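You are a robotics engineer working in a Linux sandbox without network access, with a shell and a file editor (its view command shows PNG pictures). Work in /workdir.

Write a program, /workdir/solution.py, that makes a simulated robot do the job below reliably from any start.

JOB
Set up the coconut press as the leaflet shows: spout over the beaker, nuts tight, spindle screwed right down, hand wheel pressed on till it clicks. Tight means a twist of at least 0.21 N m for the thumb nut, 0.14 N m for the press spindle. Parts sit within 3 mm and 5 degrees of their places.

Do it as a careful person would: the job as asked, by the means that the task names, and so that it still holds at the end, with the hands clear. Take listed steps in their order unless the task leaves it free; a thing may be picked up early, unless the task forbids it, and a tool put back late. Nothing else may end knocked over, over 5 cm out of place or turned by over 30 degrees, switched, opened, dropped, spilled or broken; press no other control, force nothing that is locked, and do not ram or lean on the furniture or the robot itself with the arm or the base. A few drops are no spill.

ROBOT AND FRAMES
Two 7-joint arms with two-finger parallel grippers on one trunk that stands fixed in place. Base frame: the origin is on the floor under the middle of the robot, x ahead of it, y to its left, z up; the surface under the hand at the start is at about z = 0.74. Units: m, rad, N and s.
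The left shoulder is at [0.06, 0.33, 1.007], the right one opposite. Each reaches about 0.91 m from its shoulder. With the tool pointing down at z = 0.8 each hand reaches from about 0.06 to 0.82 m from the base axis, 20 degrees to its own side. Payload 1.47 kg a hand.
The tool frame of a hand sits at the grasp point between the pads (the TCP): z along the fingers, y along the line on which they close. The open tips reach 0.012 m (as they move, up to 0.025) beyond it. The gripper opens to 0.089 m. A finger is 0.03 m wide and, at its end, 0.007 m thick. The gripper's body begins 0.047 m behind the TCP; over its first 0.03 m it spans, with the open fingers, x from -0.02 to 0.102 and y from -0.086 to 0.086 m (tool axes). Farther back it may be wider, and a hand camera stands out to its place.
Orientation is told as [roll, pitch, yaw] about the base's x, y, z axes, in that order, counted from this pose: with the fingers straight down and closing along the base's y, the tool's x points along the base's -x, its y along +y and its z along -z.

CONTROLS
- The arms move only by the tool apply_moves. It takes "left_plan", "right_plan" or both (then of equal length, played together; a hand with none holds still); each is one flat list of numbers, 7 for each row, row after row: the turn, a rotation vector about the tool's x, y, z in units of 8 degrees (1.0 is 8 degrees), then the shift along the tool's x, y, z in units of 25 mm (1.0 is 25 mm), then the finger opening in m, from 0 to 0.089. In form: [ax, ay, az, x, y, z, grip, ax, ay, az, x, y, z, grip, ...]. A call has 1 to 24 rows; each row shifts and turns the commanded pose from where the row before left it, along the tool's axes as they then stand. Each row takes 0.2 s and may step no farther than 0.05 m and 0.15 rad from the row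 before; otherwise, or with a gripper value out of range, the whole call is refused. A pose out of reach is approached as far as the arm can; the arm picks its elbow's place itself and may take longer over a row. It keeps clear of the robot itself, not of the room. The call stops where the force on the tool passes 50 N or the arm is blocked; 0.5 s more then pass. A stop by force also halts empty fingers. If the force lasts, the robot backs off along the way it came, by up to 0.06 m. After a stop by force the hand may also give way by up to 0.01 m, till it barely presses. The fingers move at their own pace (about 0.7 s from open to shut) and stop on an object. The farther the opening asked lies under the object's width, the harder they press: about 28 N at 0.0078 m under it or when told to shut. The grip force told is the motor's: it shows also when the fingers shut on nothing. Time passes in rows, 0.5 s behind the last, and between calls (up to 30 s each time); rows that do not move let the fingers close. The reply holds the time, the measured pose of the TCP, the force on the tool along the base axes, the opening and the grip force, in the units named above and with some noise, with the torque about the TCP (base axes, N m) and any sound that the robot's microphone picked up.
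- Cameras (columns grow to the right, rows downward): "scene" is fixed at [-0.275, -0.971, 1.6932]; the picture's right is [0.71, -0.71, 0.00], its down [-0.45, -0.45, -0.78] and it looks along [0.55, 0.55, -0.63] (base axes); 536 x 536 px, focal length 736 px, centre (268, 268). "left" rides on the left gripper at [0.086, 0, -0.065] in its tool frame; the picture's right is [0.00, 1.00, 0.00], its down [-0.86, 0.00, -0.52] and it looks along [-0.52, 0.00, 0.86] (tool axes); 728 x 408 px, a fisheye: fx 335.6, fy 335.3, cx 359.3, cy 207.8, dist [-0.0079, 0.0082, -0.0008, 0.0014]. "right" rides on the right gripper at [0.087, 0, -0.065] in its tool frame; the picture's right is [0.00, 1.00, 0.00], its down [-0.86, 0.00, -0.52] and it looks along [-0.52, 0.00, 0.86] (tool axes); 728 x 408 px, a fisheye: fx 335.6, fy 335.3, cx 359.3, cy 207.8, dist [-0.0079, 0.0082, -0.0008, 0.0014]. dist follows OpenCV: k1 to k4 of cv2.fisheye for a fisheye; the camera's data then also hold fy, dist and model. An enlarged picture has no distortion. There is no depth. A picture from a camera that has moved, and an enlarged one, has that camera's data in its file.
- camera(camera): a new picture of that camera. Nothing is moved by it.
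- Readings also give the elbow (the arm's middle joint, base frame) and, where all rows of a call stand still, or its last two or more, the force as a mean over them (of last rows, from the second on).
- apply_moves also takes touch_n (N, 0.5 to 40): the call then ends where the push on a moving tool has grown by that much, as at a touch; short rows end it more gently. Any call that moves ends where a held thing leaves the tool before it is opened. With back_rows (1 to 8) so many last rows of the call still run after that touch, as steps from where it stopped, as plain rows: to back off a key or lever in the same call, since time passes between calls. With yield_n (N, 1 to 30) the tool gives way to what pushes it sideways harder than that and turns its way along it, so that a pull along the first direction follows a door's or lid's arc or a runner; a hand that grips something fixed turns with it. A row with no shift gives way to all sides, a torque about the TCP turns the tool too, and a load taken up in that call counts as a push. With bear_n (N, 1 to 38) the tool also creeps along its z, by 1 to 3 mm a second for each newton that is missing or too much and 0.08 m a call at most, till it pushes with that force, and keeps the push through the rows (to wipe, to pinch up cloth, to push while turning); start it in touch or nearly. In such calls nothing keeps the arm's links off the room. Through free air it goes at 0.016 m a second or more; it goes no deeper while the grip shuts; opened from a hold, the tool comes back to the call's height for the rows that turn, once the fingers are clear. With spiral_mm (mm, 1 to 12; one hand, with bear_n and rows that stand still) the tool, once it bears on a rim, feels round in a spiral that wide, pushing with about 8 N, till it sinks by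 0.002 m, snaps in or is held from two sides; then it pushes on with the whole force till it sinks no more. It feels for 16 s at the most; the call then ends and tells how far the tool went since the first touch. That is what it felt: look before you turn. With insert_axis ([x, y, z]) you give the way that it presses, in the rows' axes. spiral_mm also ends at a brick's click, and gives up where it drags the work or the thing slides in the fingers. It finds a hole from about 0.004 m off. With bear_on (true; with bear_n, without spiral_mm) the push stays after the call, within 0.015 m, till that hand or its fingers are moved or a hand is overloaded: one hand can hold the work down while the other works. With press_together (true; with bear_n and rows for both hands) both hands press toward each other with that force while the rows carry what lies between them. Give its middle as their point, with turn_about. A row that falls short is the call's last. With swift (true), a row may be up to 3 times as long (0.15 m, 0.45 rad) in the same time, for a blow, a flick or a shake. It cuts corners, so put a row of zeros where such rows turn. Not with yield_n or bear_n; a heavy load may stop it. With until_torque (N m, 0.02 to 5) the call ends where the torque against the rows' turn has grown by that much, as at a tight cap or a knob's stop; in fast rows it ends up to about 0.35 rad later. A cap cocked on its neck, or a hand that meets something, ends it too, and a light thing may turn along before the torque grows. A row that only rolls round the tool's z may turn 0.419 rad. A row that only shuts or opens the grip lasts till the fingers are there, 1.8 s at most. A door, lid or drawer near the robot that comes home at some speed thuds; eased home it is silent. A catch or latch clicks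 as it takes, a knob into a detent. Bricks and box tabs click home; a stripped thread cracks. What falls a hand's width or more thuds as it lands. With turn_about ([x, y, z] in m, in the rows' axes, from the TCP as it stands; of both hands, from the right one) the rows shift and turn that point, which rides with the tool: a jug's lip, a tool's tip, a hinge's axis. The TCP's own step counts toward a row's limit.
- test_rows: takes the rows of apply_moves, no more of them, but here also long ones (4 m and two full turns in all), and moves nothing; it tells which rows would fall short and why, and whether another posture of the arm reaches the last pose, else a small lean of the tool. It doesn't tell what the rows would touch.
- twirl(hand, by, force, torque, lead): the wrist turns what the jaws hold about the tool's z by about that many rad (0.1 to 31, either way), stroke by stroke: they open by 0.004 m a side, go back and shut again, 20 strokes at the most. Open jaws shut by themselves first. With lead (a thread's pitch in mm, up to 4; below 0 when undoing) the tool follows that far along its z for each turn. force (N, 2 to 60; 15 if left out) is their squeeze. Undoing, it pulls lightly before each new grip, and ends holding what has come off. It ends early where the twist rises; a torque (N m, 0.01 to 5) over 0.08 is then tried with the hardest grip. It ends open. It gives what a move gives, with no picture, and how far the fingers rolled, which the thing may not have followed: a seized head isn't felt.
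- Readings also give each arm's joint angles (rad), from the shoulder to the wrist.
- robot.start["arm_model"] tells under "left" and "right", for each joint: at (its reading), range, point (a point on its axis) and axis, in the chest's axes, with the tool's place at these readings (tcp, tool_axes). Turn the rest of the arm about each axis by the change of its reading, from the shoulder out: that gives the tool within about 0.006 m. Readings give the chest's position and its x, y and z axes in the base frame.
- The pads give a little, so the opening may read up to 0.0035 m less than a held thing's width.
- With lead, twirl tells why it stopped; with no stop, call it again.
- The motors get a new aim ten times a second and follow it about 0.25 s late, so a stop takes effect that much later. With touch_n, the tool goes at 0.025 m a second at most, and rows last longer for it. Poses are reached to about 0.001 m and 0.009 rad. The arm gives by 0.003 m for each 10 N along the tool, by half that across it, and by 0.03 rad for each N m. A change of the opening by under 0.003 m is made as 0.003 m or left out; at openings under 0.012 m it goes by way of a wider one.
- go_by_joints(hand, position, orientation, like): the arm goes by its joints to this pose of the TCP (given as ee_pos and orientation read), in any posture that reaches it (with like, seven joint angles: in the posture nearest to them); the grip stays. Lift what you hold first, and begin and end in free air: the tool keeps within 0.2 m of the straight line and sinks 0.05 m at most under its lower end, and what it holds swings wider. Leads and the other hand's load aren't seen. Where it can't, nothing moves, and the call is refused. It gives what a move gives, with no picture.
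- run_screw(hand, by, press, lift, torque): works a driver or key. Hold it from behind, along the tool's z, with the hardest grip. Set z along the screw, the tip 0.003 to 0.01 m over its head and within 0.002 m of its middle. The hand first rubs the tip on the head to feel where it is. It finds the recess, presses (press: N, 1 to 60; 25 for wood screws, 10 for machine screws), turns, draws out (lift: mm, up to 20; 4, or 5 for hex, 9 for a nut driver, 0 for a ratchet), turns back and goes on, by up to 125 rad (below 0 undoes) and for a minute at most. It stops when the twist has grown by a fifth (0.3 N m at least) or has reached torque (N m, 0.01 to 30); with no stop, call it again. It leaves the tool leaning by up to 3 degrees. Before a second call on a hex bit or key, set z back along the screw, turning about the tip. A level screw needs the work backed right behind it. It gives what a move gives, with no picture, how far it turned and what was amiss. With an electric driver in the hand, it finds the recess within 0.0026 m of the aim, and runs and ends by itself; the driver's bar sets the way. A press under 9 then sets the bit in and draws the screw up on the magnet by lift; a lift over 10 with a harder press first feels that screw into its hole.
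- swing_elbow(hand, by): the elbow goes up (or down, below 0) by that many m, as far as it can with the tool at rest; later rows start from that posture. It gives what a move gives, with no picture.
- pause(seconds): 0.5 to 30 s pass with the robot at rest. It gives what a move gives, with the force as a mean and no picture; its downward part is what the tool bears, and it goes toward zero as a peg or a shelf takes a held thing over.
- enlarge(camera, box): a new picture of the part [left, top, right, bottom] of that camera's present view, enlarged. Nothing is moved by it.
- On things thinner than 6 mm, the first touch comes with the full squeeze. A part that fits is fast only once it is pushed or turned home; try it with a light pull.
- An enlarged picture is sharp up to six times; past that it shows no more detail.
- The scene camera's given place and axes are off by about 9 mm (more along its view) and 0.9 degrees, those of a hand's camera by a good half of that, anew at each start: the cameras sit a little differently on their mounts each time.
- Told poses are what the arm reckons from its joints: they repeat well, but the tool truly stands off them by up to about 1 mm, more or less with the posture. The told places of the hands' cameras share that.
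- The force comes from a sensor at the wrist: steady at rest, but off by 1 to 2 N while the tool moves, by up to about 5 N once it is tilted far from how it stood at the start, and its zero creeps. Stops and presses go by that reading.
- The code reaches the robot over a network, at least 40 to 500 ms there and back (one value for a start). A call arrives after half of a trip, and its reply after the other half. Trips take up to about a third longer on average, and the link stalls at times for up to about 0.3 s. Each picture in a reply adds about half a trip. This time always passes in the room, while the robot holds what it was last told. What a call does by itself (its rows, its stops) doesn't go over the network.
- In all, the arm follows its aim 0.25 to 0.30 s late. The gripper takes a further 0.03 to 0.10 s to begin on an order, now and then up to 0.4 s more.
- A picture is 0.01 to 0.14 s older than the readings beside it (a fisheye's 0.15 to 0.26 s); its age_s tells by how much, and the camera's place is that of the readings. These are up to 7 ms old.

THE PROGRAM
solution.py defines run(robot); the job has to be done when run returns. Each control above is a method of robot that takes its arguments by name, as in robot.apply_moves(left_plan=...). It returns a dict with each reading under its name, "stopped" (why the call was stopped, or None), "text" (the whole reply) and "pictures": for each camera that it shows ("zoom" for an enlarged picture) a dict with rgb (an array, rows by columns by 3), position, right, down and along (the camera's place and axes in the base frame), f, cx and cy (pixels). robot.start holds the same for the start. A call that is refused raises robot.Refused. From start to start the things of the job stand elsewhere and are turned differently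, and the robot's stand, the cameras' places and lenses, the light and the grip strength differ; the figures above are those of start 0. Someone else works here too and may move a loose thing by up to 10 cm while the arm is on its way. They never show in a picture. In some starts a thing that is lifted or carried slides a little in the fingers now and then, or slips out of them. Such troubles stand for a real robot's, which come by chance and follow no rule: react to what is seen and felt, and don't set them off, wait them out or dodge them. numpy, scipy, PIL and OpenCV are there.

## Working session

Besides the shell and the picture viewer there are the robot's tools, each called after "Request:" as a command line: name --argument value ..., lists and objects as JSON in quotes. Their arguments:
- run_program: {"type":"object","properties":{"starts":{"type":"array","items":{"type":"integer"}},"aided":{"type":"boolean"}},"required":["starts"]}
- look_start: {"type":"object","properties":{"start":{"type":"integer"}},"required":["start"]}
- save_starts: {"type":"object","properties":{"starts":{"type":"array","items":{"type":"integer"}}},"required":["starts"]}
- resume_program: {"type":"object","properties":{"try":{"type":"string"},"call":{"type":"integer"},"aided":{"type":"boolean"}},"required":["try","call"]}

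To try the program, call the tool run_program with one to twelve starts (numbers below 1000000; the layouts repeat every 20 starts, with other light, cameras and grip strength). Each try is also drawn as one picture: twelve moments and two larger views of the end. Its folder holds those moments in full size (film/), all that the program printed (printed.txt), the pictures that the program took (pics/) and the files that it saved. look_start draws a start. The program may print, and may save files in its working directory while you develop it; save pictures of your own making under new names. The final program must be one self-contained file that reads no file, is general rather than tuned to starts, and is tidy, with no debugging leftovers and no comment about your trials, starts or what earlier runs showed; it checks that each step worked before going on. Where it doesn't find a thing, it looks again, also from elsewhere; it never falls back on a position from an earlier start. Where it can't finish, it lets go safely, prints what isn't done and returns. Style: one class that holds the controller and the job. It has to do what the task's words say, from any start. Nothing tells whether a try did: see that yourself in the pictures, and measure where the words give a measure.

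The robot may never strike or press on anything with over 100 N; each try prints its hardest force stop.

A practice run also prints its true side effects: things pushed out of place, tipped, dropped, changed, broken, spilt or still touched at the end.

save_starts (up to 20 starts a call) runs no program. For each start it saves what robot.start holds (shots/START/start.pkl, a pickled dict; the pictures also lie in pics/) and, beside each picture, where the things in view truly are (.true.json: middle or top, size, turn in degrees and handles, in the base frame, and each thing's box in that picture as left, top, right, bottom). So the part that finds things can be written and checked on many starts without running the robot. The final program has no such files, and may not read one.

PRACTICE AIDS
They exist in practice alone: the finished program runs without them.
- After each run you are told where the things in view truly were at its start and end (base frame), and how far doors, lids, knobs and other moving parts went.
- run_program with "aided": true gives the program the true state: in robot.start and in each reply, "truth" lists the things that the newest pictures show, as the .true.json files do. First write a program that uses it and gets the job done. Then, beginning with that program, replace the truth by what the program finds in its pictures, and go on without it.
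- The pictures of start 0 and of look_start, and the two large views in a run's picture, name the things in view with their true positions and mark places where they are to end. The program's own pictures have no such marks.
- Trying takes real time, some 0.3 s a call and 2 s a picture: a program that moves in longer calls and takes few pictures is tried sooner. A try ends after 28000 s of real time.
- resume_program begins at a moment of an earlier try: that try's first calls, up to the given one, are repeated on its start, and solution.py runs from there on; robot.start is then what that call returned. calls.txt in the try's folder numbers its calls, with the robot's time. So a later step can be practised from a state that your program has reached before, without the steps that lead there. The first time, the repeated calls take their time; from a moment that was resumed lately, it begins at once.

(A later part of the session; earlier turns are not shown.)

```bash
cd /workdir && cat src/c_vision.py
```

```text
# ------------------------------------------------------------------------------- pictures

def camera_pose(picture):
    pose = shift(*picture["position"])
    axes = np.column_stack([picture["right"], picture["down"], picture["along"]])
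    pose[:3, :3] = Rotation.from_matrix(axes).as_matrix()
    return pose


def find_edges(rgb):
    """A picture's gradients and, for each pixel, the nearest edge's distance and direction."""
    smooth = 100 * np.log(cv2.GaussianBlur(np.float32(rgb), (0, 0), 1.0) + 40)
    gx, gy = (cv2.Sobel(smooth, cv2.CV_32F, *order, scale=1 / 8) for order in ((1, 0), (0, 1)))
    size = np.hypot(gx, gy).max(2)
    floor = max(0.55, 2.2 * np.percentile(size[size > 1e-3], 35))
    thin = cv2.Canny(np.int16(gx * 100), np.int16(gy * 100), 100 * floor, 190 * floor,
                     L2gradient=True)
    direction = ((gx + 1j * gy) ** 2).sum(2)
    direction /= np.abs(direction) + 1e-9
    gap, nearest = ndimage.distance_transform_edt(thin == 0, return_indices=True)
    return SimpleNamespace(gx=gx, gy=gy, floor=floor, gap=np.float32(gap),
                           direction=direction[tuple(nearest)])


def make_view(picture, pose, blockers=()):
    """A picture with its lens, its camera's pose and the solids known to be in front of it."""
    fisheye = picture.get("model") == "fisheye"
    return SimpleNamespace(
        rgb=np.asarray(picture["rgb"]), edges=find_edges(picture["rgb"]),
        pose=pose, blockers=list(blockers),
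        focal=np.array([picture["f"], picture.get("fy", picture["f"])]),
        centre=np.array([picture["cx"], picture["cy"]]) - 0.5,
        distortion=np.asarray(picture["dist"]) if fisheye else None)


def behind(views, solids):
    return [SimpleNamespace(**{**vars(view), "blockers": view.blockers + solids})
            for view in views]


def project(view, points):
    local = (np.asarray(points) - view.pose[:3, 3]) @ view.pose[:3, :3]
    if view.distortion is None:
        flat = local[..., :2] / np.maximum(local[..., 2:], 1e-4)
    else:
        radius = np.linalg.norm(local[..., :2], axis=-1, keepdims=True) + 1e-12
        angle = np.arctan2(radius, local[..., 2:])
        bent = angle * np.polyval([*view.distortion[::-1], 1], angle ** 2)
        flat = local[..., :2] / radius * bent
    return flat * view.focal + view.centre


def on_plane(view, pixels, z):
    """Where the rays of pixels meet a level plane, as complex numbers x + iy."""
    flat = (pixels - view.centre) / view.focal
    ahead = np.ones(len(flat))
    if view.distortion is not None:
        bent = np.linalg.norm(flat, axis=1) + 1e-9
        ahead = bent / np.tan(bent / np.polyval([*view.distortion[::-1], 1], bent ** 2))
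    rays, eye = np.c_[flat, ahead] @ view.pose[:3, :3].T, view.pose[:3, 3]
    return (eye + rays * (z - eye[2]) / np.minimum(rays[:, 2:], -1e-3)) @ [1, 1j, 0]


def in_picture(view, pixels, margin=3):
    size = np.array(view.rgb.shape[1::-1])
    return ((pixels >= margin) & (pixels <= size - 1 - margin)).all(-1)


def frame_around(view, solids):
    """A square part of the picture that holds some solids; None if it is too wide to enlarge."""
    size = np.array(view.rgb.shape[1::-1])
    pixels = project(view, edge_points(solids)).clip(0, size)
    side = int(np.clip(np.ptp(pixels, axis=0).max() + 70, 180, size[1]))
    corner = np.clip((pixels.min(0) + pixels.max(0) - side) / 2, 0, size - side).astype(int)
    farthest = np.linalg.norm((np.abs(corner + side / 2 - view.centre) + side / 2) / view.focal)
    return np.r_[corner, corner + side].tolist() if farthest < 61 * DEG else None


def sample(image, pixels):
    grid = np.asarray(pixels, np.float32).reshape(len(pixels), -1, 2)
    values = cv2.remap(image, grid, None, cv2.INTER_LINEAR, borderMode=cv2.BORDER_REPLICATE)
    return values.reshape(*np.shape(pixels)[:-1], *image.shape[2:])


def visible_outline(view, shape, pose, spacing):
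    """The points and directions of a part's outline that the view shows, in the part's frame."""
    eye = view.pose[:3, 3]
    own_eye = apply(inverse(pose), eye)
    points, tangents = outline([solid for solid in shape if solid.drawn], own_eye, spacing)
    world = apply(pose, points)
    keep = in_picture(view, project(view, world)) & ~hidden_by(shape, points, own_eye)
    keep[keep] = ~hidden_by(view.blockers, world[keep], eye)
    return points[keep], tangents[keep]


def project_outline(view, poses, points, tangents):
    """Pixels and unit normals (as complex numbers) of an outline, for one pose or many."""
    axes, origin = np.swapaxes(poses[..., :3, :3], -1, -2), poses[..., None, :3, 3]
    pixels = project(view, points @ axes + origin)
    along = project(view, (points + 0.1 * MM * tangents) @ axes + origin) - pixels
    normals = along[..., 1] - 1j * along[..., 0]
    return pixels, normals / (np.abs(normals) + 1e-12)


def pixel_size(view, pose):
    """The length that a pixel spans at a pose."""
    local = apply(inverse(view.pose), pose[:3, 3])
    depth = local[2] if view.distortion is None else np.linalg.norm(local)
    return max(depth, 0.02) / view.focal[0]


def edge_support(view, poses, points, tangents, tolerance):
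    """For each pose, how many points of an outline lie on edges that run the same way."""
    edges = view.edges
    width, scores = max(1.0, tolerance / pixel_size(view, poses[len(poses) // 2])), []
    for chunk in np.array_split(poses, 1 + len(poses) * len(points) // 200000):
        pixels, normals = project_outline(view, chunk, points, tangents)
        inside = in_picture(view, pixels)
        column, row = np.moveaxis(np.rint(pixels * inside[..., None]).astype(int), -1, 0)
        aligned = (edges.direction[row, column] * np.conj(normals) ** 2).real
        near = np.exp(-0.5 * (edges.gap[row, column] / width) ** 2)
        scores.append((aligned * aligned * aligned * near * inside).sum(1))
    return np.concatenate(scores)


def match(views, shape, poses, tolerance, spacing=2.5 * MM):
    """For each of some neighbouring poses, the share of the outline that lies on edges."""
    poses = np.asarray(poses)
    middle, support, total = poses[len(poses) // 2], np.zeros(len(poses)), 0.02 / spacing
    weights = np.array([pixel_size(view, middle) for view in views]) ** -4.0
    for view, weight in zip(views, weights / weights.max(initial=0)):
        points, tangents = visible_outline(view, shape, middle, spacing)
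        support += weight * edge_support(view, poses, points, tangents, tolerance)
        total += weight * len(points)
    return support / total


def edge_offsets(view, pixels, normals, reach):
    """How far along its normal each pixel is from the likeliest edge; NaN where none is."""
    edges = view.edges
    steps = np.arange(-np.ceil(reach) - 1, np.ceil(reach) + 1.1, 0.5)
    unit = np.c_[normals.real, normals.imag]
    probes = pixels[:, None] + steps[:, None] * unit[:, None]
    gx, gy = sample(edges.gx, probes), sample(edges.gy, probes)
    nx, ny = unit.T[:, :, None, None]
    across = ndimage.gaussian_filter1d(np.linalg.norm(gx * nx + gy * ny, axis=2), 1.0, axis=1)
    along = np.linalg.norm(gx * ny - gy * nx, axis=2)[:, 1:-1]
    before, here, after = across[:, :-2], across[:, 1:-1], across[:, 2:]
    peaks = (here > before) & (here >= after) & (here > 1.5 * edges.floor) & (here > 1.5 * along)
    merit = peaks * here ** 0.3 * np.exp(-(steps[1:-1] / reach) ** 2)
    best = np.arange(len(pixels)), merit.argmax(1)
    bend = np.minimum((before - 2 * here + after)[best], -1e-9)
    offsets = steps[1:-1][best[1]] + 0.25 * (before - after)[best] / bend
    return np.where(merit[best] > 0, offsets, np.nan)


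def align(views, shape, poses_for, spread, reaches, start=0.0):
    """The parameters that lay a shape's outline on the edges of all views.

    poses_for turns parameters into the shape's pose in each view; spread says how far each
    parameter may be expected to lie from zero; reaches are the search widths, round by round.
    """
    spread = np.asarray(spread, float)
    values = start / spread
    for reach in reaches:
        poses = poses_for(values * spread)
        varied = [poses_for((values + 0.01 * step) * spread) for step in np.eye(len(spread))]
        slopes, misses, widths = [], [], []
        for index, (view, pose) in enumerate(zip(views, poses)):
            points, tangents = visible_outline(view, shape, pose, 2.5 * pixel_size(view, pose))
            if len(points) == 0:
                continue
            pixels, normals = project_outline(view, pose, points, tangents)
            width = max(1.5, reach / pixel_size(view, pose))
            offsets = edge_offsets(view, pixels, normals, width)
            found = np.isfinite(offsets)
            moved = np.array([project(view, apply(other[index], points)) for other in varied])
            slope = ((moved - pixels) * np.c_[normals.real, normals.imag]).sum(2).T / 0.01
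            slopes.append(slope[found])
            misses.append(offsets[found])
            widths.append(np.full(found.sum(), width))
        if not slopes:
            break
        slope, miss, width = np.vstack(slopes), np.concatenate(misses), np.concatenate(widths)
        change = np.zeros(len(spread))
        for _ in range(6):
            weight = 1 / (width ** 2 + (3 * (miss - slope @ change)) ** 2)
            change = np.linalg.solve(slope.T * weight @ slope + np.eye(len(spread)),
                                     slope.T * weight @ miss - values)
        values += change
    return values * spread


def best_nearby(views, shape, guesses, span, step):
    """The best of some guesses, each tried at every step within a span around it."""
    count = round(span / step)
    offsets = np.array([shift(x * step, y * step) for x, y in
                        itertools.product(range(-count, count + 1), repeat=2)])
    poses = [offsets @ guess for guess in guesses]
    scores = [match(views, shape, some, 0.6 * step, max(step, 2.5 * MM)) for some in poses]
    return np.concatenate(poses)[np.argmax(scores)]


def best_turn(views, shape, pose):
    """A round part's pose, turned about its axis to where its corners lie on edges."""
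    corners = [SimpleNamespace(**{**vars(solid), "drawn": not solid.round}) for solid in shape]
    poses = np.array([pose @ turn(z=yaw * DEG) for yaw in np.arange(0, 360, 0.5)])
    scores = [match(views, corners, some, 0.7 * MM) for some in np.split(poses, 24)]
    return poses[np.argmax(scores)]


def settle(views, shape, pose, spread, reach=3 * MM):
    """A pose fitted to the edges, and its score; spread is in mm and degrees, in base axes."""
    centre = shift(*(pose @ shape[0].frame)[:3, 3])
    free = np.flatnonzero(spread)

    def poses_for(values):
        step = np.zeros(6)
        step[free] = values
        return [centre @ nudge(step) @ inverse(centre) @ pose] * max(1, len(views))

    spread = (np.array(spread) * np.repeat([MM, DEG], 3))[free]
    fitted = poses_for(align(views, shape, poses_for, spread, np.geomspace(reach, 0.6 * MM, 6)))[0]
    return fitted, match(views, shape, [fitted], 0.7 * MM)[0]


def settle_in_hand(view, shape, tool, hold, squash):
    """A held part's pose in the tool frame, and its score: it may have sunk, or even swivelled.

    squash is the share of its width by which the fingers press a soft part in.
    """
    pads = shift(z=15 * MM)

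    def hold_for(values):
        return pads @ nudge(values[:6]) @ inverse(pads) @ hold @ turn(z=values[6])

    def poses_for(values):
        return [tool @ np.diag([1, 1 - squash * (1 + values[7]), 1, 1]) @ hold_for(values)]

    def fit(sideways, pitches, play, give):
        slides = np.array([[x * MM, 0, z * MM, 0, pitch * DEG, 0, 0, 0] for x in sideways
                           for z in range(-12, 13, 2) for pitch in pitches])
        scores = match([view], shape, [poses_for(slide)[0] for slide in slides], 1.2 * MM)
        spread = [play, MM, 3 * MM, 0.003, 20 * play, 0.01, 0.02, give]
        values = align([view], shape, poses_for, spread, np.geomspace(2.5 * MM, 0.5 * MM, 7),
                       slides[scores.argmax()])
        return hold_for(values), match([view], shape, poses_for(values), 0.7 * MM)[0]

    sunk = fit([0], [0], 0.05 * MM, 0.2)
    swivelled = fit(range(-8, 9, 2), range(-15, 16, 3), 5 * MM, 0.005)
    return swivelled if swivelled[1] > 1.3 * sunk[1] else sunk


def calibrate(views, base):
    """A hand camera's offset from its told pose, and the base's pose, from views all round it."""
    spread = np.array([5 * MM, 5 * MM, 0.02, *[4 * MM] * 3, *[0.008] * 3])
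    shape = SHAPES["base"]

    def poses_for(values):
        return [view.pose @ inverse(view.pose @ nudge(values[3:])) @ base
                @ standing(*values[:2], 0, values[2]) for view in views]

    def score(values):
        return np.mean([match([view], shape, [pose], 0.7 * MM)
                        for view, pose in zip(views, poses_for(values))])

    def misses(values):
        offsets = (poses_for(values * spread) - seen)[:, :3, 3]
        return np.r_[(offsets / [MM, MM, 6 * MM]).ravel(), values]

    heights = [raised(base, z * MM) for z in (-10, 0, 10)]
    seen = np.array([best_nearby([view], shape, heights, 20 * MM, 2 * MM) for view in views])
    rough = least_squares(misses, np.zeros(9)).x * spread
    fits = [align(views, shape, poses_for, spread, np.geomspace(reach, 0.6 * MM, 8), rough)
            for reach in (2.5 * MM, 5 * MM)]
    best = max(fits, key=score)
    return nudge(best[3:]), base @ standing(*best[:2], 0, best[2]), score(best)


# -------------------------------------------------------------------------- finding parts

CELL = 0.003
GRID = np.mgrid[0.18:0.95:CELL, -0.87:0.87:CELL]
COLOURS = {
    "red": lambda hue, rich, light: (np.cos(hue - 2 * DEG) > 0.96) & (rich > 0.38),
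    "teal": lambda hue, rich, light: (np.cos(hue - 180 * DEG) > 0.8) & (rich > 0.35),
    "brass": lambda hue, rich, light: (np.cos(hue - 45 * DEG) > 0.92) & (rich > 0.28),
    "black": lambda hue, rich, light: (light < 0.6) & (rich < 0.45),
    "pale": lambda hue, rich, light: (light > 0.6) & (rich < 0.35),
}
PAINT = {"bar": "red", "beaker": "teal", "nut": "brass", "wheel": "black", "cake": "pale"}
YAWS = {"holder": range(0, 90, 6), "dish": range(0, 90, 3), "bar": (-2, 0, 2)}
YAW_STEPS = {"bar": 5, "pan": 90}
LEVEL, FREE = (3, 3, 0, 0, 0, 3), (3, 3, 3, 5, 5, 5)
STANDING = ("bar", "pan", "basket", "plate", "wheel", "beaker", "cake", "first nut", "second nut",
            "holder")


def least_score(name):
    """The share of a thing's outline that a close view shows at the least, if the pose is right."""
    return {"bar": 0.53, "beaker": 0.45, "basket": 0.42, "plate": 0.4, "nut": 0.34, "pan": 0.26,
            "spindle": 0.17}.get(kind(name), 0.3)


def chance_score(name):
    """The share of a thing's outline that may lie on edges where the thing is not."""
    return {"bar": 0.36, "pan": 0.26, "spindle": 0.125}.get(name, 0.3)


def exposure(views, shape):
    """How far a fit can be trusted, from 0 to 1: less where over half of the shape is hidden."""
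    hidden = [hidden_by(view.blockers, edge_points(shape), view.pose[:3, 3]) for view in views]
    return min(1, 2 - 2 * np.mean(hidden))


def colour_mask(view, colour):
    smooth = cv2.GaussianBlur(np.float32(view.rgb), (0, 0), 1.0) + 3
    hue, rich, light = cv2.split(cv2.cvtColor(smooth, cv2.COLOR_RGB2HSV))
    return np.float32(COLOURS[colour](hue * DEG, rich, light / np.percentile(light, 75)))


def silhouette(view, solids):
    mask = np.zeros(view.rgb.shape[:2], np.uint8)
    for solid in solids:
        pixels = project(view, edge_points([solid]))
        if in_picture(view, pixels).any():
            cv2.fillConvexPoly(mask, cv2.convexHull(np.int32(pixels.clip(-5000, 5000))), 1)
    return mask


def showing(views, pose):
    """The three nearest of the views that have a place in their picture."""
    views = [view for view in views if in_picture(view, project(view, pose[:3, 3]))]
    return sorted(views, key=lambda view: pixel_size(view, pose))[:3]


def table_map(views, images, height):
    """The views' images, laid on the grid at a height above the table and blended."""
    points = np.c_[GRID[0].ravel(), GRID[1].ravel(), np.full(GRID[0].size, TABLE_Z + height)]
    total, weights = 0, 0.02
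    for view, image in zip(views, images):
        eye, pixels = view.pose[:3, 3], project(view, points).reshape(*GRID[0].shape, 2)
        steep = ((eye[2] - TABLE_Z) / np.linalg.norm(points - eye, axis=1)) ** 8
        free = sample(cv2.dilate(silhouette(view, view.blockers), np.ones((5, 5))), pixels) == 0
        weight = steep.reshape(free.shape) * in_picture(view, pixels) * free
        total, weights = total + weight * sample(image, pixels), weights + weight
    return np.float32(total / weights)


def peaks_of(scores, count):
    cells = np.argwhere((scores == ndimage.maximum_filter(scores, 9)) & (scores > 1e-3))
    return sorted(map(tuple, cells), key=lambda cell: -scores[cell])[:count]


def patches_like(table, shape, yaws, count):
    """The poses at which a map is high within a shape's level section and low around it."""
    offsets = np.mgrid[-55:56, -55:56, 0:1].reshape(3, -1).T * CELL
    scores = []
    for yaw in yaws:
        beyond = distance_to(placed(shape, turn(z=yaw * DEG)), offsets).reshape(111, 111)
        inside, border = beyond < 0, (beyond > CELL) & (beyond < 0.02)
        scores.append(cv2.filter2D(table, -1, inside / inside.sum() - border / border.sum(),
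                                   borderType=cv2.BORDER_CONSTANT))
    best = np.argmax(scores, 0)
    return [standing(GRID[0][cell], GRID[1][cell], yaw=yaws[best[cell]] * DEG)
            for cell in peaks_of(np.max(scores, 0), count)]


def red_slabs(views, slab, count):
    """Likely poses, but for half turns, of a red box that lies on the table."""
    red = table_map(views, [colour_mask(view, "red") for view in views], 2 * slab.half[2])
    return patches_like(red, placed([slab], inverse(slab.frame)), range(0, 180, 3), count)


def lying(place, height=11.5, tilt=81):
    """The pose of the spindle with its middle at a height over a place on the table."""
    return place @ shift(z=height * MM) @ turn(y=tilt * DEG) @ shift(z=-36.5 * MM)


def glittering_spots(views, count):
    """Likely places of the lying spindle: it is full of fine detail, unlike the table."""
    detail = []
    for view in views:
        edges = view.edges
        bend = cv2.Sobel(edges.gx.mean(2), -1, 1, 0) + cv2.Sobel(edges.gy.mean(2), -1, 0, 1)
        blur = MM * view.focal[0] / (view.pose[2, 3] - TABLE_Z)
        sharp = cv2.GaussianBlur(np.float32(np.abs(bend) > 8 * edges.floor), (0, 0), blur)
        detail.append(np.minimum(1.5 * sharp, 1))
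    busy = table_map(views, detail, 12 * MM)
    long_lines = np.maximum(*[cv2.morphologyEx(cv2.dilate(busy, None), cv2.MORPH_OPEN,
                                               np.ones(size)) for size in ((1, 35), (35, 1))])
    plain = placed([*SHAPES["spindle"][:2], tube(7, 0, 43)], lying(np.eye(4), 0, 90))
    return patches_like(np.maximum(busy - long_lines, 0), plain, range(0, 360, 10), count)


def ring_centres(views, shape, height, count):
    """Likely poses of a round part: every edge votes for the centres of the rims it may be on."""
    votes = np.zeros(GRID[0].shape)
    for view in views:
        rows, columns = np.nonzero((view.edges.gap == 0) & (silhouette(view, view.blockers) == 0))
        along = 1j * np.sqrt(view.edges.direction[rows, columns])
        pixels = np.c_[columns, rows]
        for solid in [solid for solid in shape[:2] if solid.round and solid.drawn]:
            z = TABLE_Z + height + solid.frame[2, 3] + solid.half[2] - solid.bevel / 2
            points = on_plane(view, pixels, z)
            steps = on_plane(view, pixels + np.c_[along.real, along.imag], z) - points + 1e-12
            for radius, side in itertools.product(
                    {solid.half[0] - solid.bevel / 2, solid.bore} - {0}, (1j, -1j)):
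                centres = points + side * radius * steps / np.abs(steps)
                cells = np.rint((np.c_[centres.real, centres.imag] - GRID[:, 0, 0]) / CELL)
                cells = cells[((cells >= 0) & (cells < votes.shape)).all(1)]
                np.add.at(votes, tuple(cells.astype(int).T), 1)
    around = ndimage.gaussian_filter(votes, 4)
    scores = (ndimage.gaussian_filter(votes, 0.8) - around) / np.sqrt(around + 1)
    return [standing(GRID[0][cell], GRID[1][cell], TABLE_Z + height)
            for cell in peaks_of(scores, count)]


def find_base(views):
    """The base's pose and score: the red foot gives its place, the edges its quarter turn."""
    found = [(None, 0)]
    for slab in red_slabs(views, FOOT[0], 1):
        guesses = [slab @ turn(z=(quarter + slight) * DEG) @ shift(y=-FOOT[0].frame[1, 3])
                   for quarter in (0, 90, 180, 270) for slight in (-3, 0, 3)]
        near = showing(views, slab)
        pose = best_nearby(near, SHAPES["base"], guesses, 12 * MM, 4 * MM)
        found.append(settle(near, SHAPES["base"], pose, LEVEL, 5 * MM))
    return found[-1]


def find_leaflet(views):
    """The pose of the leaflet's board, which faces the robot from the back of the table."""
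    points, tangents = outline(SHAPES["leaflet"], np.zeros(3), 25 * MM)

    def best(poses):
        support = sum(edge_support(view, np.array(poses), points, tangents, 3 * MM)
                      for view in views)
        return poses[support.argmax()]

    rough = best([standing(x, y, yaw=yaw * DEG) for x in np.arange(0.5, 0.9, 0.006)
                  for y in np.arange(-0.3, 0.31, 0.1) for yaw in np.arange(-24, 25, 1.5)])
    return best([rough @ standing(x * MM, y * MM, 0, yaw * DEG) for y in range(-300, 301, 4)
                 for x in (-4, 0, 4) for yaw in (-1, 0, 1)])


def paint_share(view, what, pose):
    """How well the colour at a pose suits a kind of thing, from 0.4 to 1."""
    if what not in PAINT:
        return 1
    area = silhouette(view, placed(SHAPES[what], pose))
    return min(1, 0.4 + 2 * cv2.mean(colour_mask(view, PAINT[what]), area)[0])


def refine(views, what, guess, spread=LEVEL):
    """A thing's pose near a guess, and its score by edges and colour."""
    pose, score = settle(views, SHAPES[what], guess, spread)
    if what == "pan":
        pose, score = settle(views, SHAPES[what], best_turn(views, SHAPES[what], pose), spread, MM)
    return pose, score * paint_share(views[0], what, pose)


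def find_standing(views, what):
    """The pose and score of the likeliest thing of a kind that stands on the table."""
    shape, found = SHAPES[what], [(None, 0)]
    guesses = (red_slabs(views, shape[1], 2) if what == "bar" else
               ring_centres(views, shape, 4 * MM * (what == "cake"), 6))
    for guess in guesses:
        near = showing(views, guess)
        if near and distance_to(near[0].blockers, apply(guess, [[0, 0, 8 * MM]])) > 7 * MM:
            turned = [guess @ turn(z=yaw * DEG) for yaw in YAWS.get(what, [0])]
            found.append(refine(near, what, best_nearby(near, shape, turned, 4 * MM, 2 * MM)))
    return max(found, key=lambda fit: fit[1])


def ways_to_rest(what, place, tilt, step):
    """The poses of a part that is tipped by an angle and rests on a place, turned step by step."""
    if what == "spindle":
        return [lying(place @ turn(z=yaw * DEG)) for yaw in range(0, 360, step)]
    tipped = turn(x=tilt * DEG) @ shift(z=-SHAPES[what][0].frame[2, 3])
    tipped = raised(tipped, -lowest(placed(SHAPES[what], tipped)))
    alike = tilt % 180 == 0 and what not in ("bar", "pan")
    return [place @ turn(z=yaw * DEG) @ tipped for yaw in range(0, 360, 360 if alike else step)]


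def likely_spots(views, what, last, radius):
    """Where a part may have come to rest, whichever way up, within a radius of its last pose."""
    if what == "spindle":
        return glittering_spots(views, 2)
    shape, solids, found = SHAPES[what], views[0].blockers, []
    for x, y in GRID[:, ::12, ::12].reshape(2, -1).T:
        place = standing(x, y)
        near = showing(views, place)[:2] if apart(place, last) < radius else []
        for tilt in RESTING_TILTS[what] if near else []:
            guesses = ways_to_rest(what, at_height(place, floor_under(solids, x, y)), tilt,
                                   YAW_STEPS.get(what, 18))
            pose = best_nearby(near, shape, guesses, 18 * MM, 4.5 * MM)
            found.append((pose, match(near, shape, [pose], 2.5 * MM)[0], near))
    found = [refine(near, what, pose) for pose, _, near in sorted(found, key=lambda f: -f[1])[:20]]
    spots = []
    for pose, score in sorted(found, key=lambda fit: -fit[1]):
        spot = standing(*(pose @ shape[0].frame)[:2, 3])
        if (score > 0.2 and all(apart(spot, other) > 0.015 for other in spots)
                and not overlaps(placed(shape, pose), solids)):
            spots.append(spot)
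    return spots[:3]


def find_fallen(views, what, spot):
    """A part's pose and score in enlarged views of a spot; it may lean on something there."""
    def explained(fit):
        shown = sum(len(visible_outline(view, shape, fit[0], MM)[0]) for view in views)
        return (fit[1] - 0.3) * shown

    shape, solids, found = SHAPES[what], views[0].blockers, []
    around = complex(*spot[:2, 3]) + np.r_[0, 0.02 * np.exp(1j * np.arange(6))]
    floors = {floor_under(solids, point.real, point.imag) for point in around}
    for floor, tilt in itertools.product(floors, RESTING_TILTS[what]):
        for askew in (0, -15, 15, -30, 30):
            if 0 <= tilt + askew <= 180:
                guesses = ways_to_rest(what, at_height(spot, floor), tilt + askew,
                                       4 if what == "bar" else 15)
                guess = best_nearby(views, shape, guesses, 12 * MM, 2 * MM)
                leaning = settle(views, shape, guess, FREE, 6 * MM)[0]
                pose, score = refine(views, what, leaning, FREE)
                found += [(pose, 0.87 * score)] + [refine(views, what, guess)] * (askew == 0)
    found = [fit for fit in found if is_resting(placed(shape, fit[0]), solids)]
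    return max(found, key=explained, default=(None, 0))


def find_spindle(views):
    """The lying spindle's pose and score in enlarged views; either end may lie on something."""
    shape, found = SHAPES["spindle"], [(None, 0)]
    for spot, flip, propped in itertools.product(
            glittering_spots(views, 1), (0, 180), ((), (16, 74), (13.5, 88))):
        guesses = [lying(spot @ turn(z=(flip + yaw) * DEG), *propped) for yaw in range(-9, 10, 3)]
        if propped and clearance(placed(shape, guesses[3]), views[0].blockers) > 8 * MM:
            continue
        pose = best_nearby(views, shape, guesses, 8 * MM, MM)
        pose, score = settle(views, shape, pose, LEVEL, 1.5 * MM)
        if not propped or clearance(placed(shape, raised(pose, -3 * MM)), views[0].blockers) < -MM:
            found.append((pose, score))
    return max(found, key=lambda fit: fit[1])
```

```bash
cd /workdir && cat src/d_arm.py src/e_motion.py
```

```text
# -------------------------------------------------------------------------------- the arms

HANDS = {"left": 1, "right": -1}
OPEN = 0.089
TRAVEL_Z, REST_Z = 1.04, 1.07
OTHER_ARM = 0.29
ELBOW_UP = np.array([0, 0, 0, 1.6, 0, 1.3, 0])
POSE_SCATTER = np.diag([0.35 * MM] * 3 + [0.003] * 3) ** 2


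def tool_pose(state, hand):
    pose = shift(*state[f"{hand}_ee_pos"])
    pose[:3, :3] = Rotation.from_euler("xyz", state[f"{hand}_orientation"]).as_matrix()
    return pose @ turn(y=np.pi)


def describe_arm(start, hand):
    model, picture, aim = start["arm_model"][hand], start["pictures"][hand], tool_pose(start, hand)
    chest, tool = np.array(start["chest position"]), shift(*model["tcp"])
    tool[:3, :3] = np.transpose(model["tool_axes"])
    return SimpleNamespace(
        side=HANDS[hand], chest=chest, shoulder=chest + model["point"][0], tool=tool,
        points=np.array(model["point"]), axes=np.array(model["axis"]),
        joints=np.array(model["at"]), limits=np.array(model["range"]),
        lens=make_view(picture, None), mount=inverse(aim) @ camera_pose(picture),
        correction=np.eye(4), aim=aim, doubt=POSE_SCATTER, grip=OPEN)


def forward(arm, joints):
    """The tool pose and each joint's point and axis."""
    pose, points, axes = shift(*arm.chest), [], []
    for point, axis, angle in zip(arm.points, arm.axes, joints - arm.joints):
        points.append(apply(pose, point))
        axes.append(pose[:3, :3] @ axis)
        link = turn(*axis * angle)
        link[:3, 3] = point - link[:3, :3] @ point
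        pose = pose @ link
    return pose @ arm.tool, np.array(points), np.array(axes)


def bearing(arm, point):
    return np.arctan2(point[1] - arm.shoulder[1], point[0] - arm.shoulder[0])


def split_pose(arm, pose):
    """A tool pose as position, tilt from plumb and roll against the arm's own direction."""
    axis = np.cross([0, 0, -1], pose[:3, 2])
    tilt = axis * lean(pose) / (np.linalg.norm(axis) + 1e-12)
    roll = wrap(heading(turn(*-tilt) @ pose) - bearing(arm, pose[:3, 3]))
    return np.array([*pose[:3, 3], *tilt[:2], roll])


def join_pose(arm, x, y, z, tilt_x, tilt_y, roll):
    upright = pointing_down(0, 0, 0, roll + bearing(arm, (x, y)))
    return shift(x, y, z) @ turn(tilt_x, tilt_y) @ upright


def rest_pose(arm):
    return join_pose(arm, 0.36, 0.52 * arm.side, REST_Z, 0, 0, 0)


def solve_arm(arm, pose):
    """Elbow-up joint angles and joint points for a tool pose; None where it is out of reach."""
    joints = ELBOW_UP.copy()
    joints[0] = -arm.side * bearing(arm, pose[:3, 3])
    joints[6] = arm.side * split_pose(arm, pose)[5]
    for _ in range(25):
        tool, points, axes = forward(arm, joints)
        error = np.r_[pose[:3, 3] - tool[:3, 3], rotation_vector(pose @ inverse(tool))]
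        if np.linalg.norm(error) < 0.5 * MM:
            return joints, points
        jacobian = np.c_[np.cross(axes, tool[:3, 3] - points), axes].T * [1, 1, 0, 1, 1, 1, 1]
        step = jacobian.T @ np.linalg.solve(jacobian @ jacobian.T + 1e-5 * np.eye(6), error)
        joints = joints + step / max(1, np.abs(step).max() / 0.5)
    return None


def joint_room(arm, joints):
    """How far a posture is from the joints' ends, a straight elbow and a straight wrist."""
    ends = np.minimum(joints - arm.limits[:, 0], arm.limits[:, 1] - joints)
    return min(ends[:6].min() - 0.1, ends[6] - 0.25, joints[3] - 0.7, joints[5] - 0.4)


def within_reach(arm, pose, spare=0.0):
    """The pose, drawn toward the shoulder as far as is needed to reach it with ease."""
    wrist = apply(pose, [0, 0, -0.247]) - arm.shoulder
    away = np.linalg.norm(wrist[:2])
    excess = max(0, away + spare - 0.076 - np.sqrt(0.636 ** 2 - wrist[2] ** 2))
    return shift(*-wrist[:2] / away * excess) @ pose


def backed_off(arm, pose):
    return within_reach(arm, pose @ shift(z=-0.075))


def lifted(pose):
    """The tool pose in which a part has just come off the table."""
    return raised(pose, 5 * MM) @ shift(z=-0.03)


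def column(arm, pose, top=TRAVEL_Z):
    """Poses from a pose up to a height, as plumb as the arm's reach allows."""
    heights = np.linspace(pose[2, 3], top, int(np.ceil(max(0, top - pose[2, 3]) / 0.045)) + 1)
    return [pose, *[within_reach(arm, at_height(pose, z)) for z in heights[1:]]]


def lookout(arm, place, yaw, aside=0.02):
    """A pose high up and clear of the trunk, from which the camera sees a place from one side."""
    above = pointing_down(max(place[0, 3], 0.29), place[1, 3], TRAVEL_Z, yaw)
    return within_reach(arm, above @ shift(x=aside), 0.02)


def straight_path(arm, start, end, step):
    """Poses from start to end, one a row, rolling the way that the wrist's range allows."""
    a, b = split_pose(arm, start), split_pose(arm, end)
    swing = np.linalg.norm((b - a)[3:5]) + abs(
        b[5] - a[5] + wrap(bearing(arm, b) - bearing(arm, a)))
    count = int(np.ceil(max(1, np.linalg.norm((b - a)[:3]) / step, swing / 0.13)))
    while True:
        path = [join_pose(arm, *values) for values in np.linspace(a, b, count + 1)]
        if all(np.linalg.norm(rotation_vector(inverse(p) @ q)) < 0.14
               for p, q in zip(path, path[1:])):
            return path[1:]
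        count += 1


def path_through(arm, corners, step):
    return [pose for start, end in zip(corners, corners[1:])
            for pose in straight_path(arm, start, end, step)]


def strain(arm, tool, gap, solids, load=()):
    """How awkward a tool pose is; infinite where it is out of reach or hits something."""
    solved = arm.side * tool[1, 3] > -0.3 and solve_arm(arm, tool)
    if not solved or joint_room(arm, solved[0]) < 0:
        return np.inf
    joints, points = solved
    if np.linalg.norm(points[5, :2] - arm.shoulder[:2] * [1, -1]) < OTHER_ARM:
        return np.inf
    pads, body = placed(fingers(gap)[:4], tool), placed(fingers(gap)[4:] + GRIPPER, tool)
    close = clearance(pads + placed(load, tool), solids, 0.012)
    if close < MM or lowest(pads) < TABLE_Z + MM or lowest(body) < TABLE_Z + 0.01:
        return np.inf
    wide = clearance(body + rod(points[3], points[5], 55), solids)
    if wide < 4 * MM:
        return np.inf
    return (np.exp(-joint_room(arm, joints) / 0.15) + np.exp(-close / (4 * MM))
            + 3 * np.exp(-wide / 0.01) + 0.02 * joints[6] ** 2 + max(0, -arm.side * tool[1, 3]))


# --------------------------------------------------------------------------------- the job

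SURVEY_LINES = (0.5, 0.4, 0.58)
WIDE_SURVEY = (0.78, 0.56, 0.34, 0.12)
TOUCH = 4
SEATED = 2.5 * MM
SEARCH = [0j, *[radius * MM * np.exp(2j * np.pi * index / count)
                for radius, count in ((1.1, 6), (2.2, 10)) for index in range(count)]]
RELAY_COST = 2.5
MOST_LEAN = 65
ATTEMPTS, MOVES = 6, 5


class Trouble(Exception):
    """A step went wrong and is worth another try."""


class DeadEnd(Exception):
    """The job can't go on."""


class CoconutPress:
    """The controller and the job. One hand works at a time while the other waits at its side."""

    def __init__(self, robot):
        self.robot = robot
        self.state = robot.start
        self.arms = {hand: describe_arm(robot.start, hand) for hand in HANDS}
        self.hand = "left"
        self.load = None
        self.poses = {}
        self.unsure = {"spindle"}
        self.fitted = []
        self.shunned = []
        self.table = None
        self.heard = ""

    # ------------------------------------------------------------------------- moving

    @property
    def arm(self):
        return self.arms[self.hand]

    @property
    def tool(self):
        return tool_pose(self.state, self.hand)

    def reading(self, what):
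        return np.array(self.state[f"{self.hand}_{what}"])

    def solids(self, *without):
        return [solid for name, pose in self.poses.items() if name not in without
                for solid in placed(shape_of(name), pose)]

    def is_on_table(self, x, y):
        return cv2.pointPolygonTest(self.table, (x, y), False) > 0

    def carried(self, tool):
        return placed(shape_of(self.load.name), tool @ self.load.hold) if self.load else []

    def is_gripping(self):
        return self.reading("finger_force") > 0.55 and self.reading("finger_gap") > 1.5 * MM

    def is_holding(self):
        return (self.load and self.is_gripping()
                and abs(self.reading("finger_gap") - self.load.grasp.width) < 3.5 * MM)

    def has_reached(self, pose, within=0.01):
        return np.linalg.norm((self.tool - pose)[:3, 3]) < within

    def track_aim(self, aim=None):
        """Keeps a Kalman estimate of the commanded pose, from which the next rows count."""
        arm, tool = self.arm, self.tool
        if aim is None or not self.has_reached(aim, 5 * MM):
            arm.aim, arm.doubt = tool, 4 * POSE_SCATTER
            return
        carry = np.eye(6)
        carry[:3, 3:] = np.cross((aim - arm.aim)[:3, 3], np.eye(3))
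        doubt = carry @ arm.doubt @ carry.T + 0.02 * POSE_SCATTER
        gain = doubt @ inverse(doubt + POSE_SCATTER)
        step = gain @ np.r_[(tool - aim)[:3, 3], rotation_vector(tool @ inverse(aim))]
        arm.aim = shift(*aim[:3, 3]) @ nudge(step) @ shift(*-aim[:3, 3]) @ aim
        arm.doubt = doubt - gain @ doubt

    def follow(self, path, **options):
        """Moves through the poses of a path; tells whether it got to the end unstopped."""
        alarms = 0
        while path:
            poses, plan = path[:24], []
            for before, after in zip([self.arm.aim, *poses], poses):
                step = inverse(before) @ after
                plan += [*rotation_vector(step) / (8 * DEG), *step[:3, 3] / 0.025, self.arm.grip]
            options[f"{self.hand}_plan"] = np.round(plan, 6).tolist()
            self.state = self.robot.apply_moves(**options)
            self.heard += self.state.get("heard") or ""
            stopped = self.state["stopped"]
            self.track_aim(None if stopped else poses[-1])
            if not stopped:
                path = path[24:] if self.has_reached(poses[-1]) else []
            elif "left the tool" in stopped and self.is_holding() and alarms < 4:
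                alarms += 1
                path = path[np.argmin([np.linalg.norm(pose - self.tool) for pose in poses]):]
            else:
                return False
        return True

    def move(self, *waypoints, step=0.03, **options):
        path = path_through(self.arm, [self.arm.aim, *waypoints], step)
        return self.follow(path + path[-1:], **options)

    def go(self, *waypoints, step=0.03, within=0.01):
        """A move through free air, which has to arrive."""
        if not self.move(*waypoints, step=step):
            raise Trouble(self.state["stopped"])
        if waypoints and not self.has_reached(waypoints[-1], within):
            raise Trouble("the arm fell short of its aim")

    def detour(self, goal):
        """A tool pose by way of which the load passes around things rather than over them."""
        load, peaks = edge_points(self.carried(np.eye(4))), edge_points(self.solids(), 0.012)
        start, end = (apply(tool, load.mean(0))[:2] for tool in (self.arm.aim, goal))
        width = np.linalg.norm(apply(goal, load)[:, :2] - end, axis=1).max() + 0.022
        offsets = [radius * np.array([np.cos(angle), np.sin(angle)])
                   for radius in (0.11, 0.18, 0.26) for angle in np.arange(0, 360, 15) * DEG]
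        for offset in sorted([np.zeros(2), *offsets],
                             key=lambda by: ruggedness(peaks, (start, end + by, end), width)):
            via = shift(*offset) @ goal
            if not offset.any() or (self.is_on_table(*end + offset) and np.isfinite(
                    strain(self.arm, raised(via, 0.03), self.arm.grip, []))):
                return via

    def travel(self, goal):
        """Goes up, across and down, clear of everything; a load is kept as low as may be."""
        def clear_height(pose):
            for z in max(level, pose[2, 3]) + np.arange(0, 0.35, 0.01):
                tool = within_reach(arm, at_height(pose, z))
                moving = placed(hand, tool) + self.carried(tool)
                if z > REST_Z or min(lowest(moving) - TABLE_Z, clearance(moving, solids)) > 0.02:
                    break
            return z

        arm, solids, hand = self.arm, self.solids(), fingers(self.arm.grip) + GRIPPER
        level = (min if self.load else max)(arm.aim[2, 3], goal[2, 3])
        corners = [arm.aim, self.detour(goal), goal] if self.load else [arm.aim, goal]
        way = path_through(arm, [at_height(pose, level) for pose in corners], 0.025)
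        way = [arm.aim, *way[:-1], goal]
        least = ndimage.maximum_filter1d([clear_height(pose) for pose in way], 3)
        heights = np.minimum(np.maximum.accumulate(least), np.maximum.accumulate(least[::-1])[::-1])
        self.go(*column(arm, arm.aim, heights[0])[1:])
        self.go(*[within_reach(arm, at_height(pose, z)) for pose, z in zip(way, heights)][1:])
        self.go(*column(arm, goal, heights[-1])[-2::-1])

        self.arm.grip = opening
        self.follow([self.arm.aim])

    def use(self, hand):
        if hand != self.hand:
            self.rest()
            self.hand = hand

    def rest(self):
        self.go(*column(self.arm, self.arm.aim, REST_Z), within=np.inf)
        self.go(rest_pose(self.arm), within=np.inf)
        self.straighten()

    def straighten(self):
        """Brings the arm to its own side, with the elbow up and the wrist in mid range."""
        rest = rest_pose(self.arm)
        angles = Rotation.from_matrix((rest @ turn(y=np.pi))[:3, :3]).as_euler("xyz")
        self.state = self.robot.go_by_joints(
            hand=self.hand, position=rest[:3, 3].tolist(), orientation=angles.tolist(),
            like=solve_arm(self.arm, rest)[0].tolist())
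        self.track_aim()
```

```bash
cd /workdir && cat src/f_seeing.py src/g_plan.py
```

```text
    # ------------------------------------------------------------------------- seeing

    def look(self, solids=None):
        """A view from the working hand's camera, enlarged on some solids if that pays."""
        arm = self.arm
        self.state = self.robot.pause(seconds=0.5)
        arm.lens.pose = self.tool @ arm.mount @ arm.correction
        frame = solids and frame_around(arm.lens, solids)
        if frame:
            picture = self.robot.enlarge(camera=self.hand, box=frame)["pictures"]["zoom"]
        else:
            picture = self.robot.camera(camera=self.hand)["pictures"][self.hand]
        return make_view(picture, camera_pose(picture) @ arm.correction,
                         placed(fingers(self.reading("finger_gap")), self.tool))

    def look_from(self, pose, solids=None):
        self.travel(pose)
        if self.arm.grip != OPEN:
            self.set_grip(OPEN)
        return self.look(solids)

    def survey(self, x, ys=(0.54, 0.33, 0.12)):
        """For each hand, views of its half of the table from a line across it."""
        views = {}
        for hand in sorted(HANDS, key=lambda other: other != self.hand):
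            self.use(hand)
            side = self.arm.side
            poses = [pointing_down(x, side * y, 1.06, side * 90 * DEG) for y in ys]
            views[hand] = [self.look_from(within_reach(self.arm, pose)) for pose in poses]
        return views

    def calibrate_camera(self):
        """Measures how the working hand's camera sits on its mount; returns the change."""
        for rolls in ((150, 80, -80, -150), (-125, -45, 45, 125), (160, 100, 0, -100, -160)):
            base = self.poses["base"]
            foot, shape = base @ FOOT[0].frame, placed(SHAPES["base"], base)
            yaws = bearing(self.arm, foot[:3, 3]) + np.multiply(rolls, self.arm.side * DEG)
            views = [self.look_from(lookout(self.arm, foot, yaw, 0.05), shape) for yaw in yaws]
            change, base, score = calibrate(views, base)
            if score > 0.54:
                self.arm.correction = self.arm.correction @ change
                self.poses["base"] = base
                return change
        raise Trouble("the base doesn't look as it should from all sides")

    def take_stock(self, x):
        """Finds everything on the table."""
        self.poses = {}
        survey = self.survey(x)
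        views = [view for hand in survey for view in survey[hand]]
        base, score = find_base(views)
        if score < 0.2:
            raise Trouble("the base was not found")
        self.poses["base"] = base
        for hand in reversed(survey):
            self.use(hand)
            change = self.calibrate_camera()
            for view in survey[hand]:
                view.pose = view.pose @ change
        self.poses["leaflet"] = find_leaflet(views)
        for name in STANDING:
            if not self.find(name, views) and name in PARTS:
                raise Trouble(f"the {name} was not found")
        under = at_height(self.poses["cake"], TABLE_Z)
        self.poses["dish"] = best_nearby(
            showing(behind(views, self.solids()), under), SHAPES["dish"],
            [under @ turn(z=yaw * DEG) for yaw in YAWS["dish"]], 6 * MM, 3 * MM)
        self.table = cv2.convexHull(np.float32([pose[:2, 3] for pose in self.poses.values()]))
        self.poses["spindle"] = lying(glittering_spots(behind(views, self.solids()), 1)[0])

    def find(self, name, views):
        """Seeks an upright thing in wide views, notes its pose and tells whether it is there."""
        pose, score = find_standing(behind(views, self.solids(name)), kind(name))
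        found = score > 1.15 * chance_score(name)
        if found:
            self.poses[name] = pose
        return found

    def look_around(self, current):
        """Looks over the table again, in case the press or a part that waits has been moved."""
        views, known = sum(self.survey(SURVEY_LINES[0]).values(), []), self.poses["base"]
        base, score = find_base(views)
        if score > max(0.2, 1.5 * settle(showing(views, known), SHAPES["base"], known, LEVEL)[1]):
            for name in ("base", *self.fitted):
                self.poses[name] = base @ inverse(known) @ self.poses[name]
        for name in STANDING:
            if name not in (current, *self.fitted):
                self.find(name, views)

    def look_closely(self, spot, solids, yaws=(125, 235)):
        """Views of a spot from several sides, by a hand that gets there with ease."""
        if self.arm.side * spot[1, 3] < -0.1:
            self.use("left" if spot[1, 3] > 0 else "right")
        return [self.look_from(lookout(self.arm, spot, heading(spot) + yaw * DEG), solids)
                for yaw in yaws]

    def inspect(self, name, spot):
        """How a part would lie at a spot, and the score for it being there."""
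        solids, shape = self.solids(name), shape_of(name)
        spot = standing(*spot[:2, 3], floor_under(solids, *spot[:2, 3]), heading(spot))
        if name == "spindle":
            views = behind(self.look_closely(spot, placed(shape, lying(spot))), solids)
            pose, score = find_spindle(views)
        else:
            around = placed([tube(np.abs(edge_points(shape)).max() / MM, 0, 50)], spot)
            views = behind(self.look_closely(spot, around), solids)
            pose, score = find_fallen(views, kind(name), spot)
        return pose, score and score * exposure(views, placed(shape, pose))

    def find_again(self, name):
        """Seeks a part where it was last, then around there, then all over the table."""
        def searches():
            yield [last]
            views = self.look_closely(last, None, (0, 120, 240))
            yield likely_spots(behind(views, self.solids(name)), kind(name), last, 0.17)
            for line in ((0.5,), (0.38, WIDE_SURVEY), (0.62, WIDE_SURVEY)):
                views = sum(self.survey(*line).values(), [])
                yield likely_spots(behind(views, self.solids(name)), kind(name), last, np.inf)

        last = standing(*apply(self.poses[name], edge_points(shape_of(name))).mean(0)[:2],
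                        yaw=heading(self.poses[name]))
        demands, best = np.multiply((1.8, 1.4, 1.15, 1.15, 1.15), chance_score(name)), (None, 0)
        for spots, demand in zip(searches(), demands):
            for spot in spots:
                if best[1] <= demands[0]:
                    best = max(best, self.inspect(name, spot), key=lambda fit: fit[1])
            if best[1] > demand:
                self.poses[name] = best[0]
                return
        raise DeadEnd(f"the {name} is nowhere to be seen")

    def measure(self, name, view, span=4 * MM, spread=LEVEL, least=None):
        """Corrects the pose of a thing that should be about where it is known to be."""
        views = behind([view], self.solids(name) + self.carried(self.tool))
        shape, known = shape_of(name), self.poses[name]
        fits = [settle(views, shape, guess, spread, 2 * MM)
                for guess in (known, best_nearby(views, shape, [known], span, MM))]
        pose, score = max(fits, key=lambda fit: fit[1])
        if name == "pan" and name not in self.fitted:
            pose, score = settle(views, shape, best_turn(views, shape, pose), spread, MM)
        if score < (least or least_score(name)):
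            raise Trouble(f"the {name} is not where it was")
        self.poses[name] = pose
        return score

    def look_at(self, name):
        return self.look(placed(shape_of(name), self.poses[name]))

    def measure_hold(self, view):
        load = self.load
        shape, view = shape_of(load.name), behind([view], self.solids())[0]
        squash = 1 - self.reading("finger_gap") / 2 / shape[0].half[1] if load.name == "cake" else 0
        hold, score = settle_in_hand(view, shape, self.tool, load.hold, squash)
        if score < least_score(load.name):
            raise Trouble(f"the {load.name} doesn't sit in the fingers as it should")
        load.hold = hold
        return score

    def seat(self, name):
        return self.poses[PARTS[name].parent] @ PARTS[name].seat

    def sits_at(self, name, seats, views):
        """Whether views show a part level in one of some seats; notes its pose if they show it."""
        shape, views = shape_of(name), behind(views, self.solids(name))
        guess = best_nearby(views, shape, seats, (12 if name == "cake" else 4) * MM, MM)
        if name == "pan":
            guess = best_turn(views, shape, guess)
        pose, score = settle(views, shape, guess, LEVEL, 2 * MM)
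        free, free_score = settle(views, shape, pose, FREE)
        askew = (name != "cake" and free_score > 1.15 * score
                 and (tilt_of(free) > 2.5 or abs((free - pose)[2, 3]) > SEATED))
        if (free_score if askew else score) < least_score(name):
            return False
        self.poses[name] = free if askew else pose
        self.unsure.discard(name)
        turned = name == "pan" and abs(heading(inverse(seats[0]) @ pose)) > 3 * DEG
        return apart(pose, seats[0]) < SEATED and not turned and not askew

    def is_seated(self, name, sunk=0.0):
        """Looks whether a part sits in its place and, where it seems not to, from two more sides.

        A threaded part is expected to have sunk by so much, but may sit anywhere on its thread.
        """
        seat, thread = self.seat(name), PARTS[name].thread
        shape = placed(shape_of(name), raised(seat, -sunk))
        if apart(self.tool, seat) < 0.1 and self.sits_at(name, [raised(seat, -sunk)],
                                                         [self.look(shape)]):
            return True
        self.unsure.add(name)
        depths = np.linspace(0, thread.travel, 15) if thread else [0]
        return self.sits_at(name, [raised(seat, -depth) for depth in depths],
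                            self.look_closely(seat, shape))

    # ----------------------------------------------------------------------- planning

    def in_press(self, name, pose):
        return np.linalg.norm((pose - self.seat(name))[:3, 3]) < 0.025

    def best_spin(self, name, pose, hand, grasp):
        """The least strain with which a hand can hold a part at a pose, and the spin for it."""
        arm, part, seated = self.arms[hand], PARTS[name], self.in_press(name, pose)
        solids = self.solids(name, "basket" if name == "cake" and seated else None)
        gap = grasp.release if seated else grasp.opening
        load, best = placed(shape_of(name)[:3], inverse(grasp.pose)), (np.inf, None)
        for spin in part.spins:
            tool = pose @ spin @ grasp.pose
            if tilt_of(tool) < 180 - MOST_LEAN:
                continue
            empty = [tool, tool @ shift(z=-0.035), *column(arm, backed_off(arm, tool))]
            laden = column(arm, raised(tool, part.free) if seated else lifted(tool))
            worst = sum(3 for other in self.shunned if np.linalg.norm(tool - other) < 0.5)
            for stops, held in ((empty, []), (laden[::2], load)):
                for stop in stops:
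                    if worst < best[0]:
                        worst = max(worst, strain(arm, stop, gap, solids, held))
            if worst < best[0]:
                best = worst, spin
        return best

    def best_move(self, name, source, goal, known, more_grasps=()):
        """The easiest way for one hand to bring a part from one pose to another, if any."""
        def end(pose, hand, grasp):
            key = pose.tobytes(), hand, id(grasp)
            if key not in known:
                known[key] = self.best_spin(name, pose, hand, grasp)
            return known[key]

        best = SimpleNamespace(cost=np.inf)
        for grasp, hand in itertools.product([*PARTS[name].grasps, *more_grasps], HANDS):
            cost = grasp.cost + 0.1 * (hand != self.hand)
            for pose in (goal, source) if self.in_press(name, goal) else (source, goal):
                cost += end(pose, hand, grasp)[0] if cost < best.cost else 0
            if cost < best.cost:
                best = SimpleNamespace(cost=cost, hand=hand, grasp=grasp, goal=goal,
                                       take=end(source, hand, grasp)[1],
                                       give=end(goal, hand, grasp)[1])
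        return best

    def free_places(self, name, near, tilt=0):
        """Poses in which a part could rest on a bare part of the table, the handiest first."""
        shape, solids = shape_of(name), self.solids(name)
        spots = np.array([(x, y, TABLE_Z + 5 * MM) for x, y in GRID[:, ::3, ::3].reshape(2, -1).T
                          if self.is_on_table(x, y)])
        merits = (np.minimum(distance_to(solids, spots), 0.11) - 0.2 * np.abs(spots[:, 0] - 0.47)
                  - 0.1 * np.linalg.norm(spots[:, :2] - near[:2, 3], axis=1))
        for _ in range(10):
            spot = spots[merits.argmax()]
            merits[np.linalg.norm(spots - spot, axis=1) < 0.06] = -np.inf
            for place in ways_to_rest(kind(name), standing(*spot[:2]), tilt, 45):
                if clearance(placed(shape, place), solids) > 0.01:
                    yield place

    def plan_righting(self, name):
        """A move that puts a fallen part down upright, or nearer to it, or with more room."""
        source, known, ways = self.poses[name], {}, FALLEN_GRASPS.get(kind(name), [])
        resting = RESTING_TILTS[kind(name)]
        tilts = 0, 55 if name in ("bar", "plate") else 30, *resting[1:]
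        for tilt, hover in itertools.product(tilts, (0, 4 * MM)):
            if tilt < tilt_of(source) + (20 if tilt in resting else -20):
                moves = (self.best_move(name, source, raised(place, hover), known, ways)
                         for place in self.free_places(name, source, tilt))
                moves = list(itertools.islice((move for move in moves if move.cost < np.inf), 3))
                if moves:
                    return min(moves, key=lambda move: move.cost)
        raise Trouble(f"the {name} has fallen so that no hand can right it")

    def plan(self, name):
        """The next move of a part: to its seat, or to a place from which that is much easier."""
        source, seat, known = self.poses[name], self.seat(name), {}
        if name != "spindle" and tilt_of(source) > 25:
            return self.plan_righting(name)
        best = self.best_move(name, source, seat, known)
        least = best.cost - RELAY_COST
        for index, place in enumerate(self.free_places(name, source) if least > 1 else []):
            if index >= 16 and np.isfinite(least):
                break
            onward = self.best_move(name, place, seat, known)
            if onward.cost < least:
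                move = self.best_move(name, source, place, known)
                if move.cost + onward.cost < least:
                    best, least = move, move.cost + onward.cost
        if np.isinf(least):
            raise Trouble(f"the {name} lies where no hand can take it")
        return best
```

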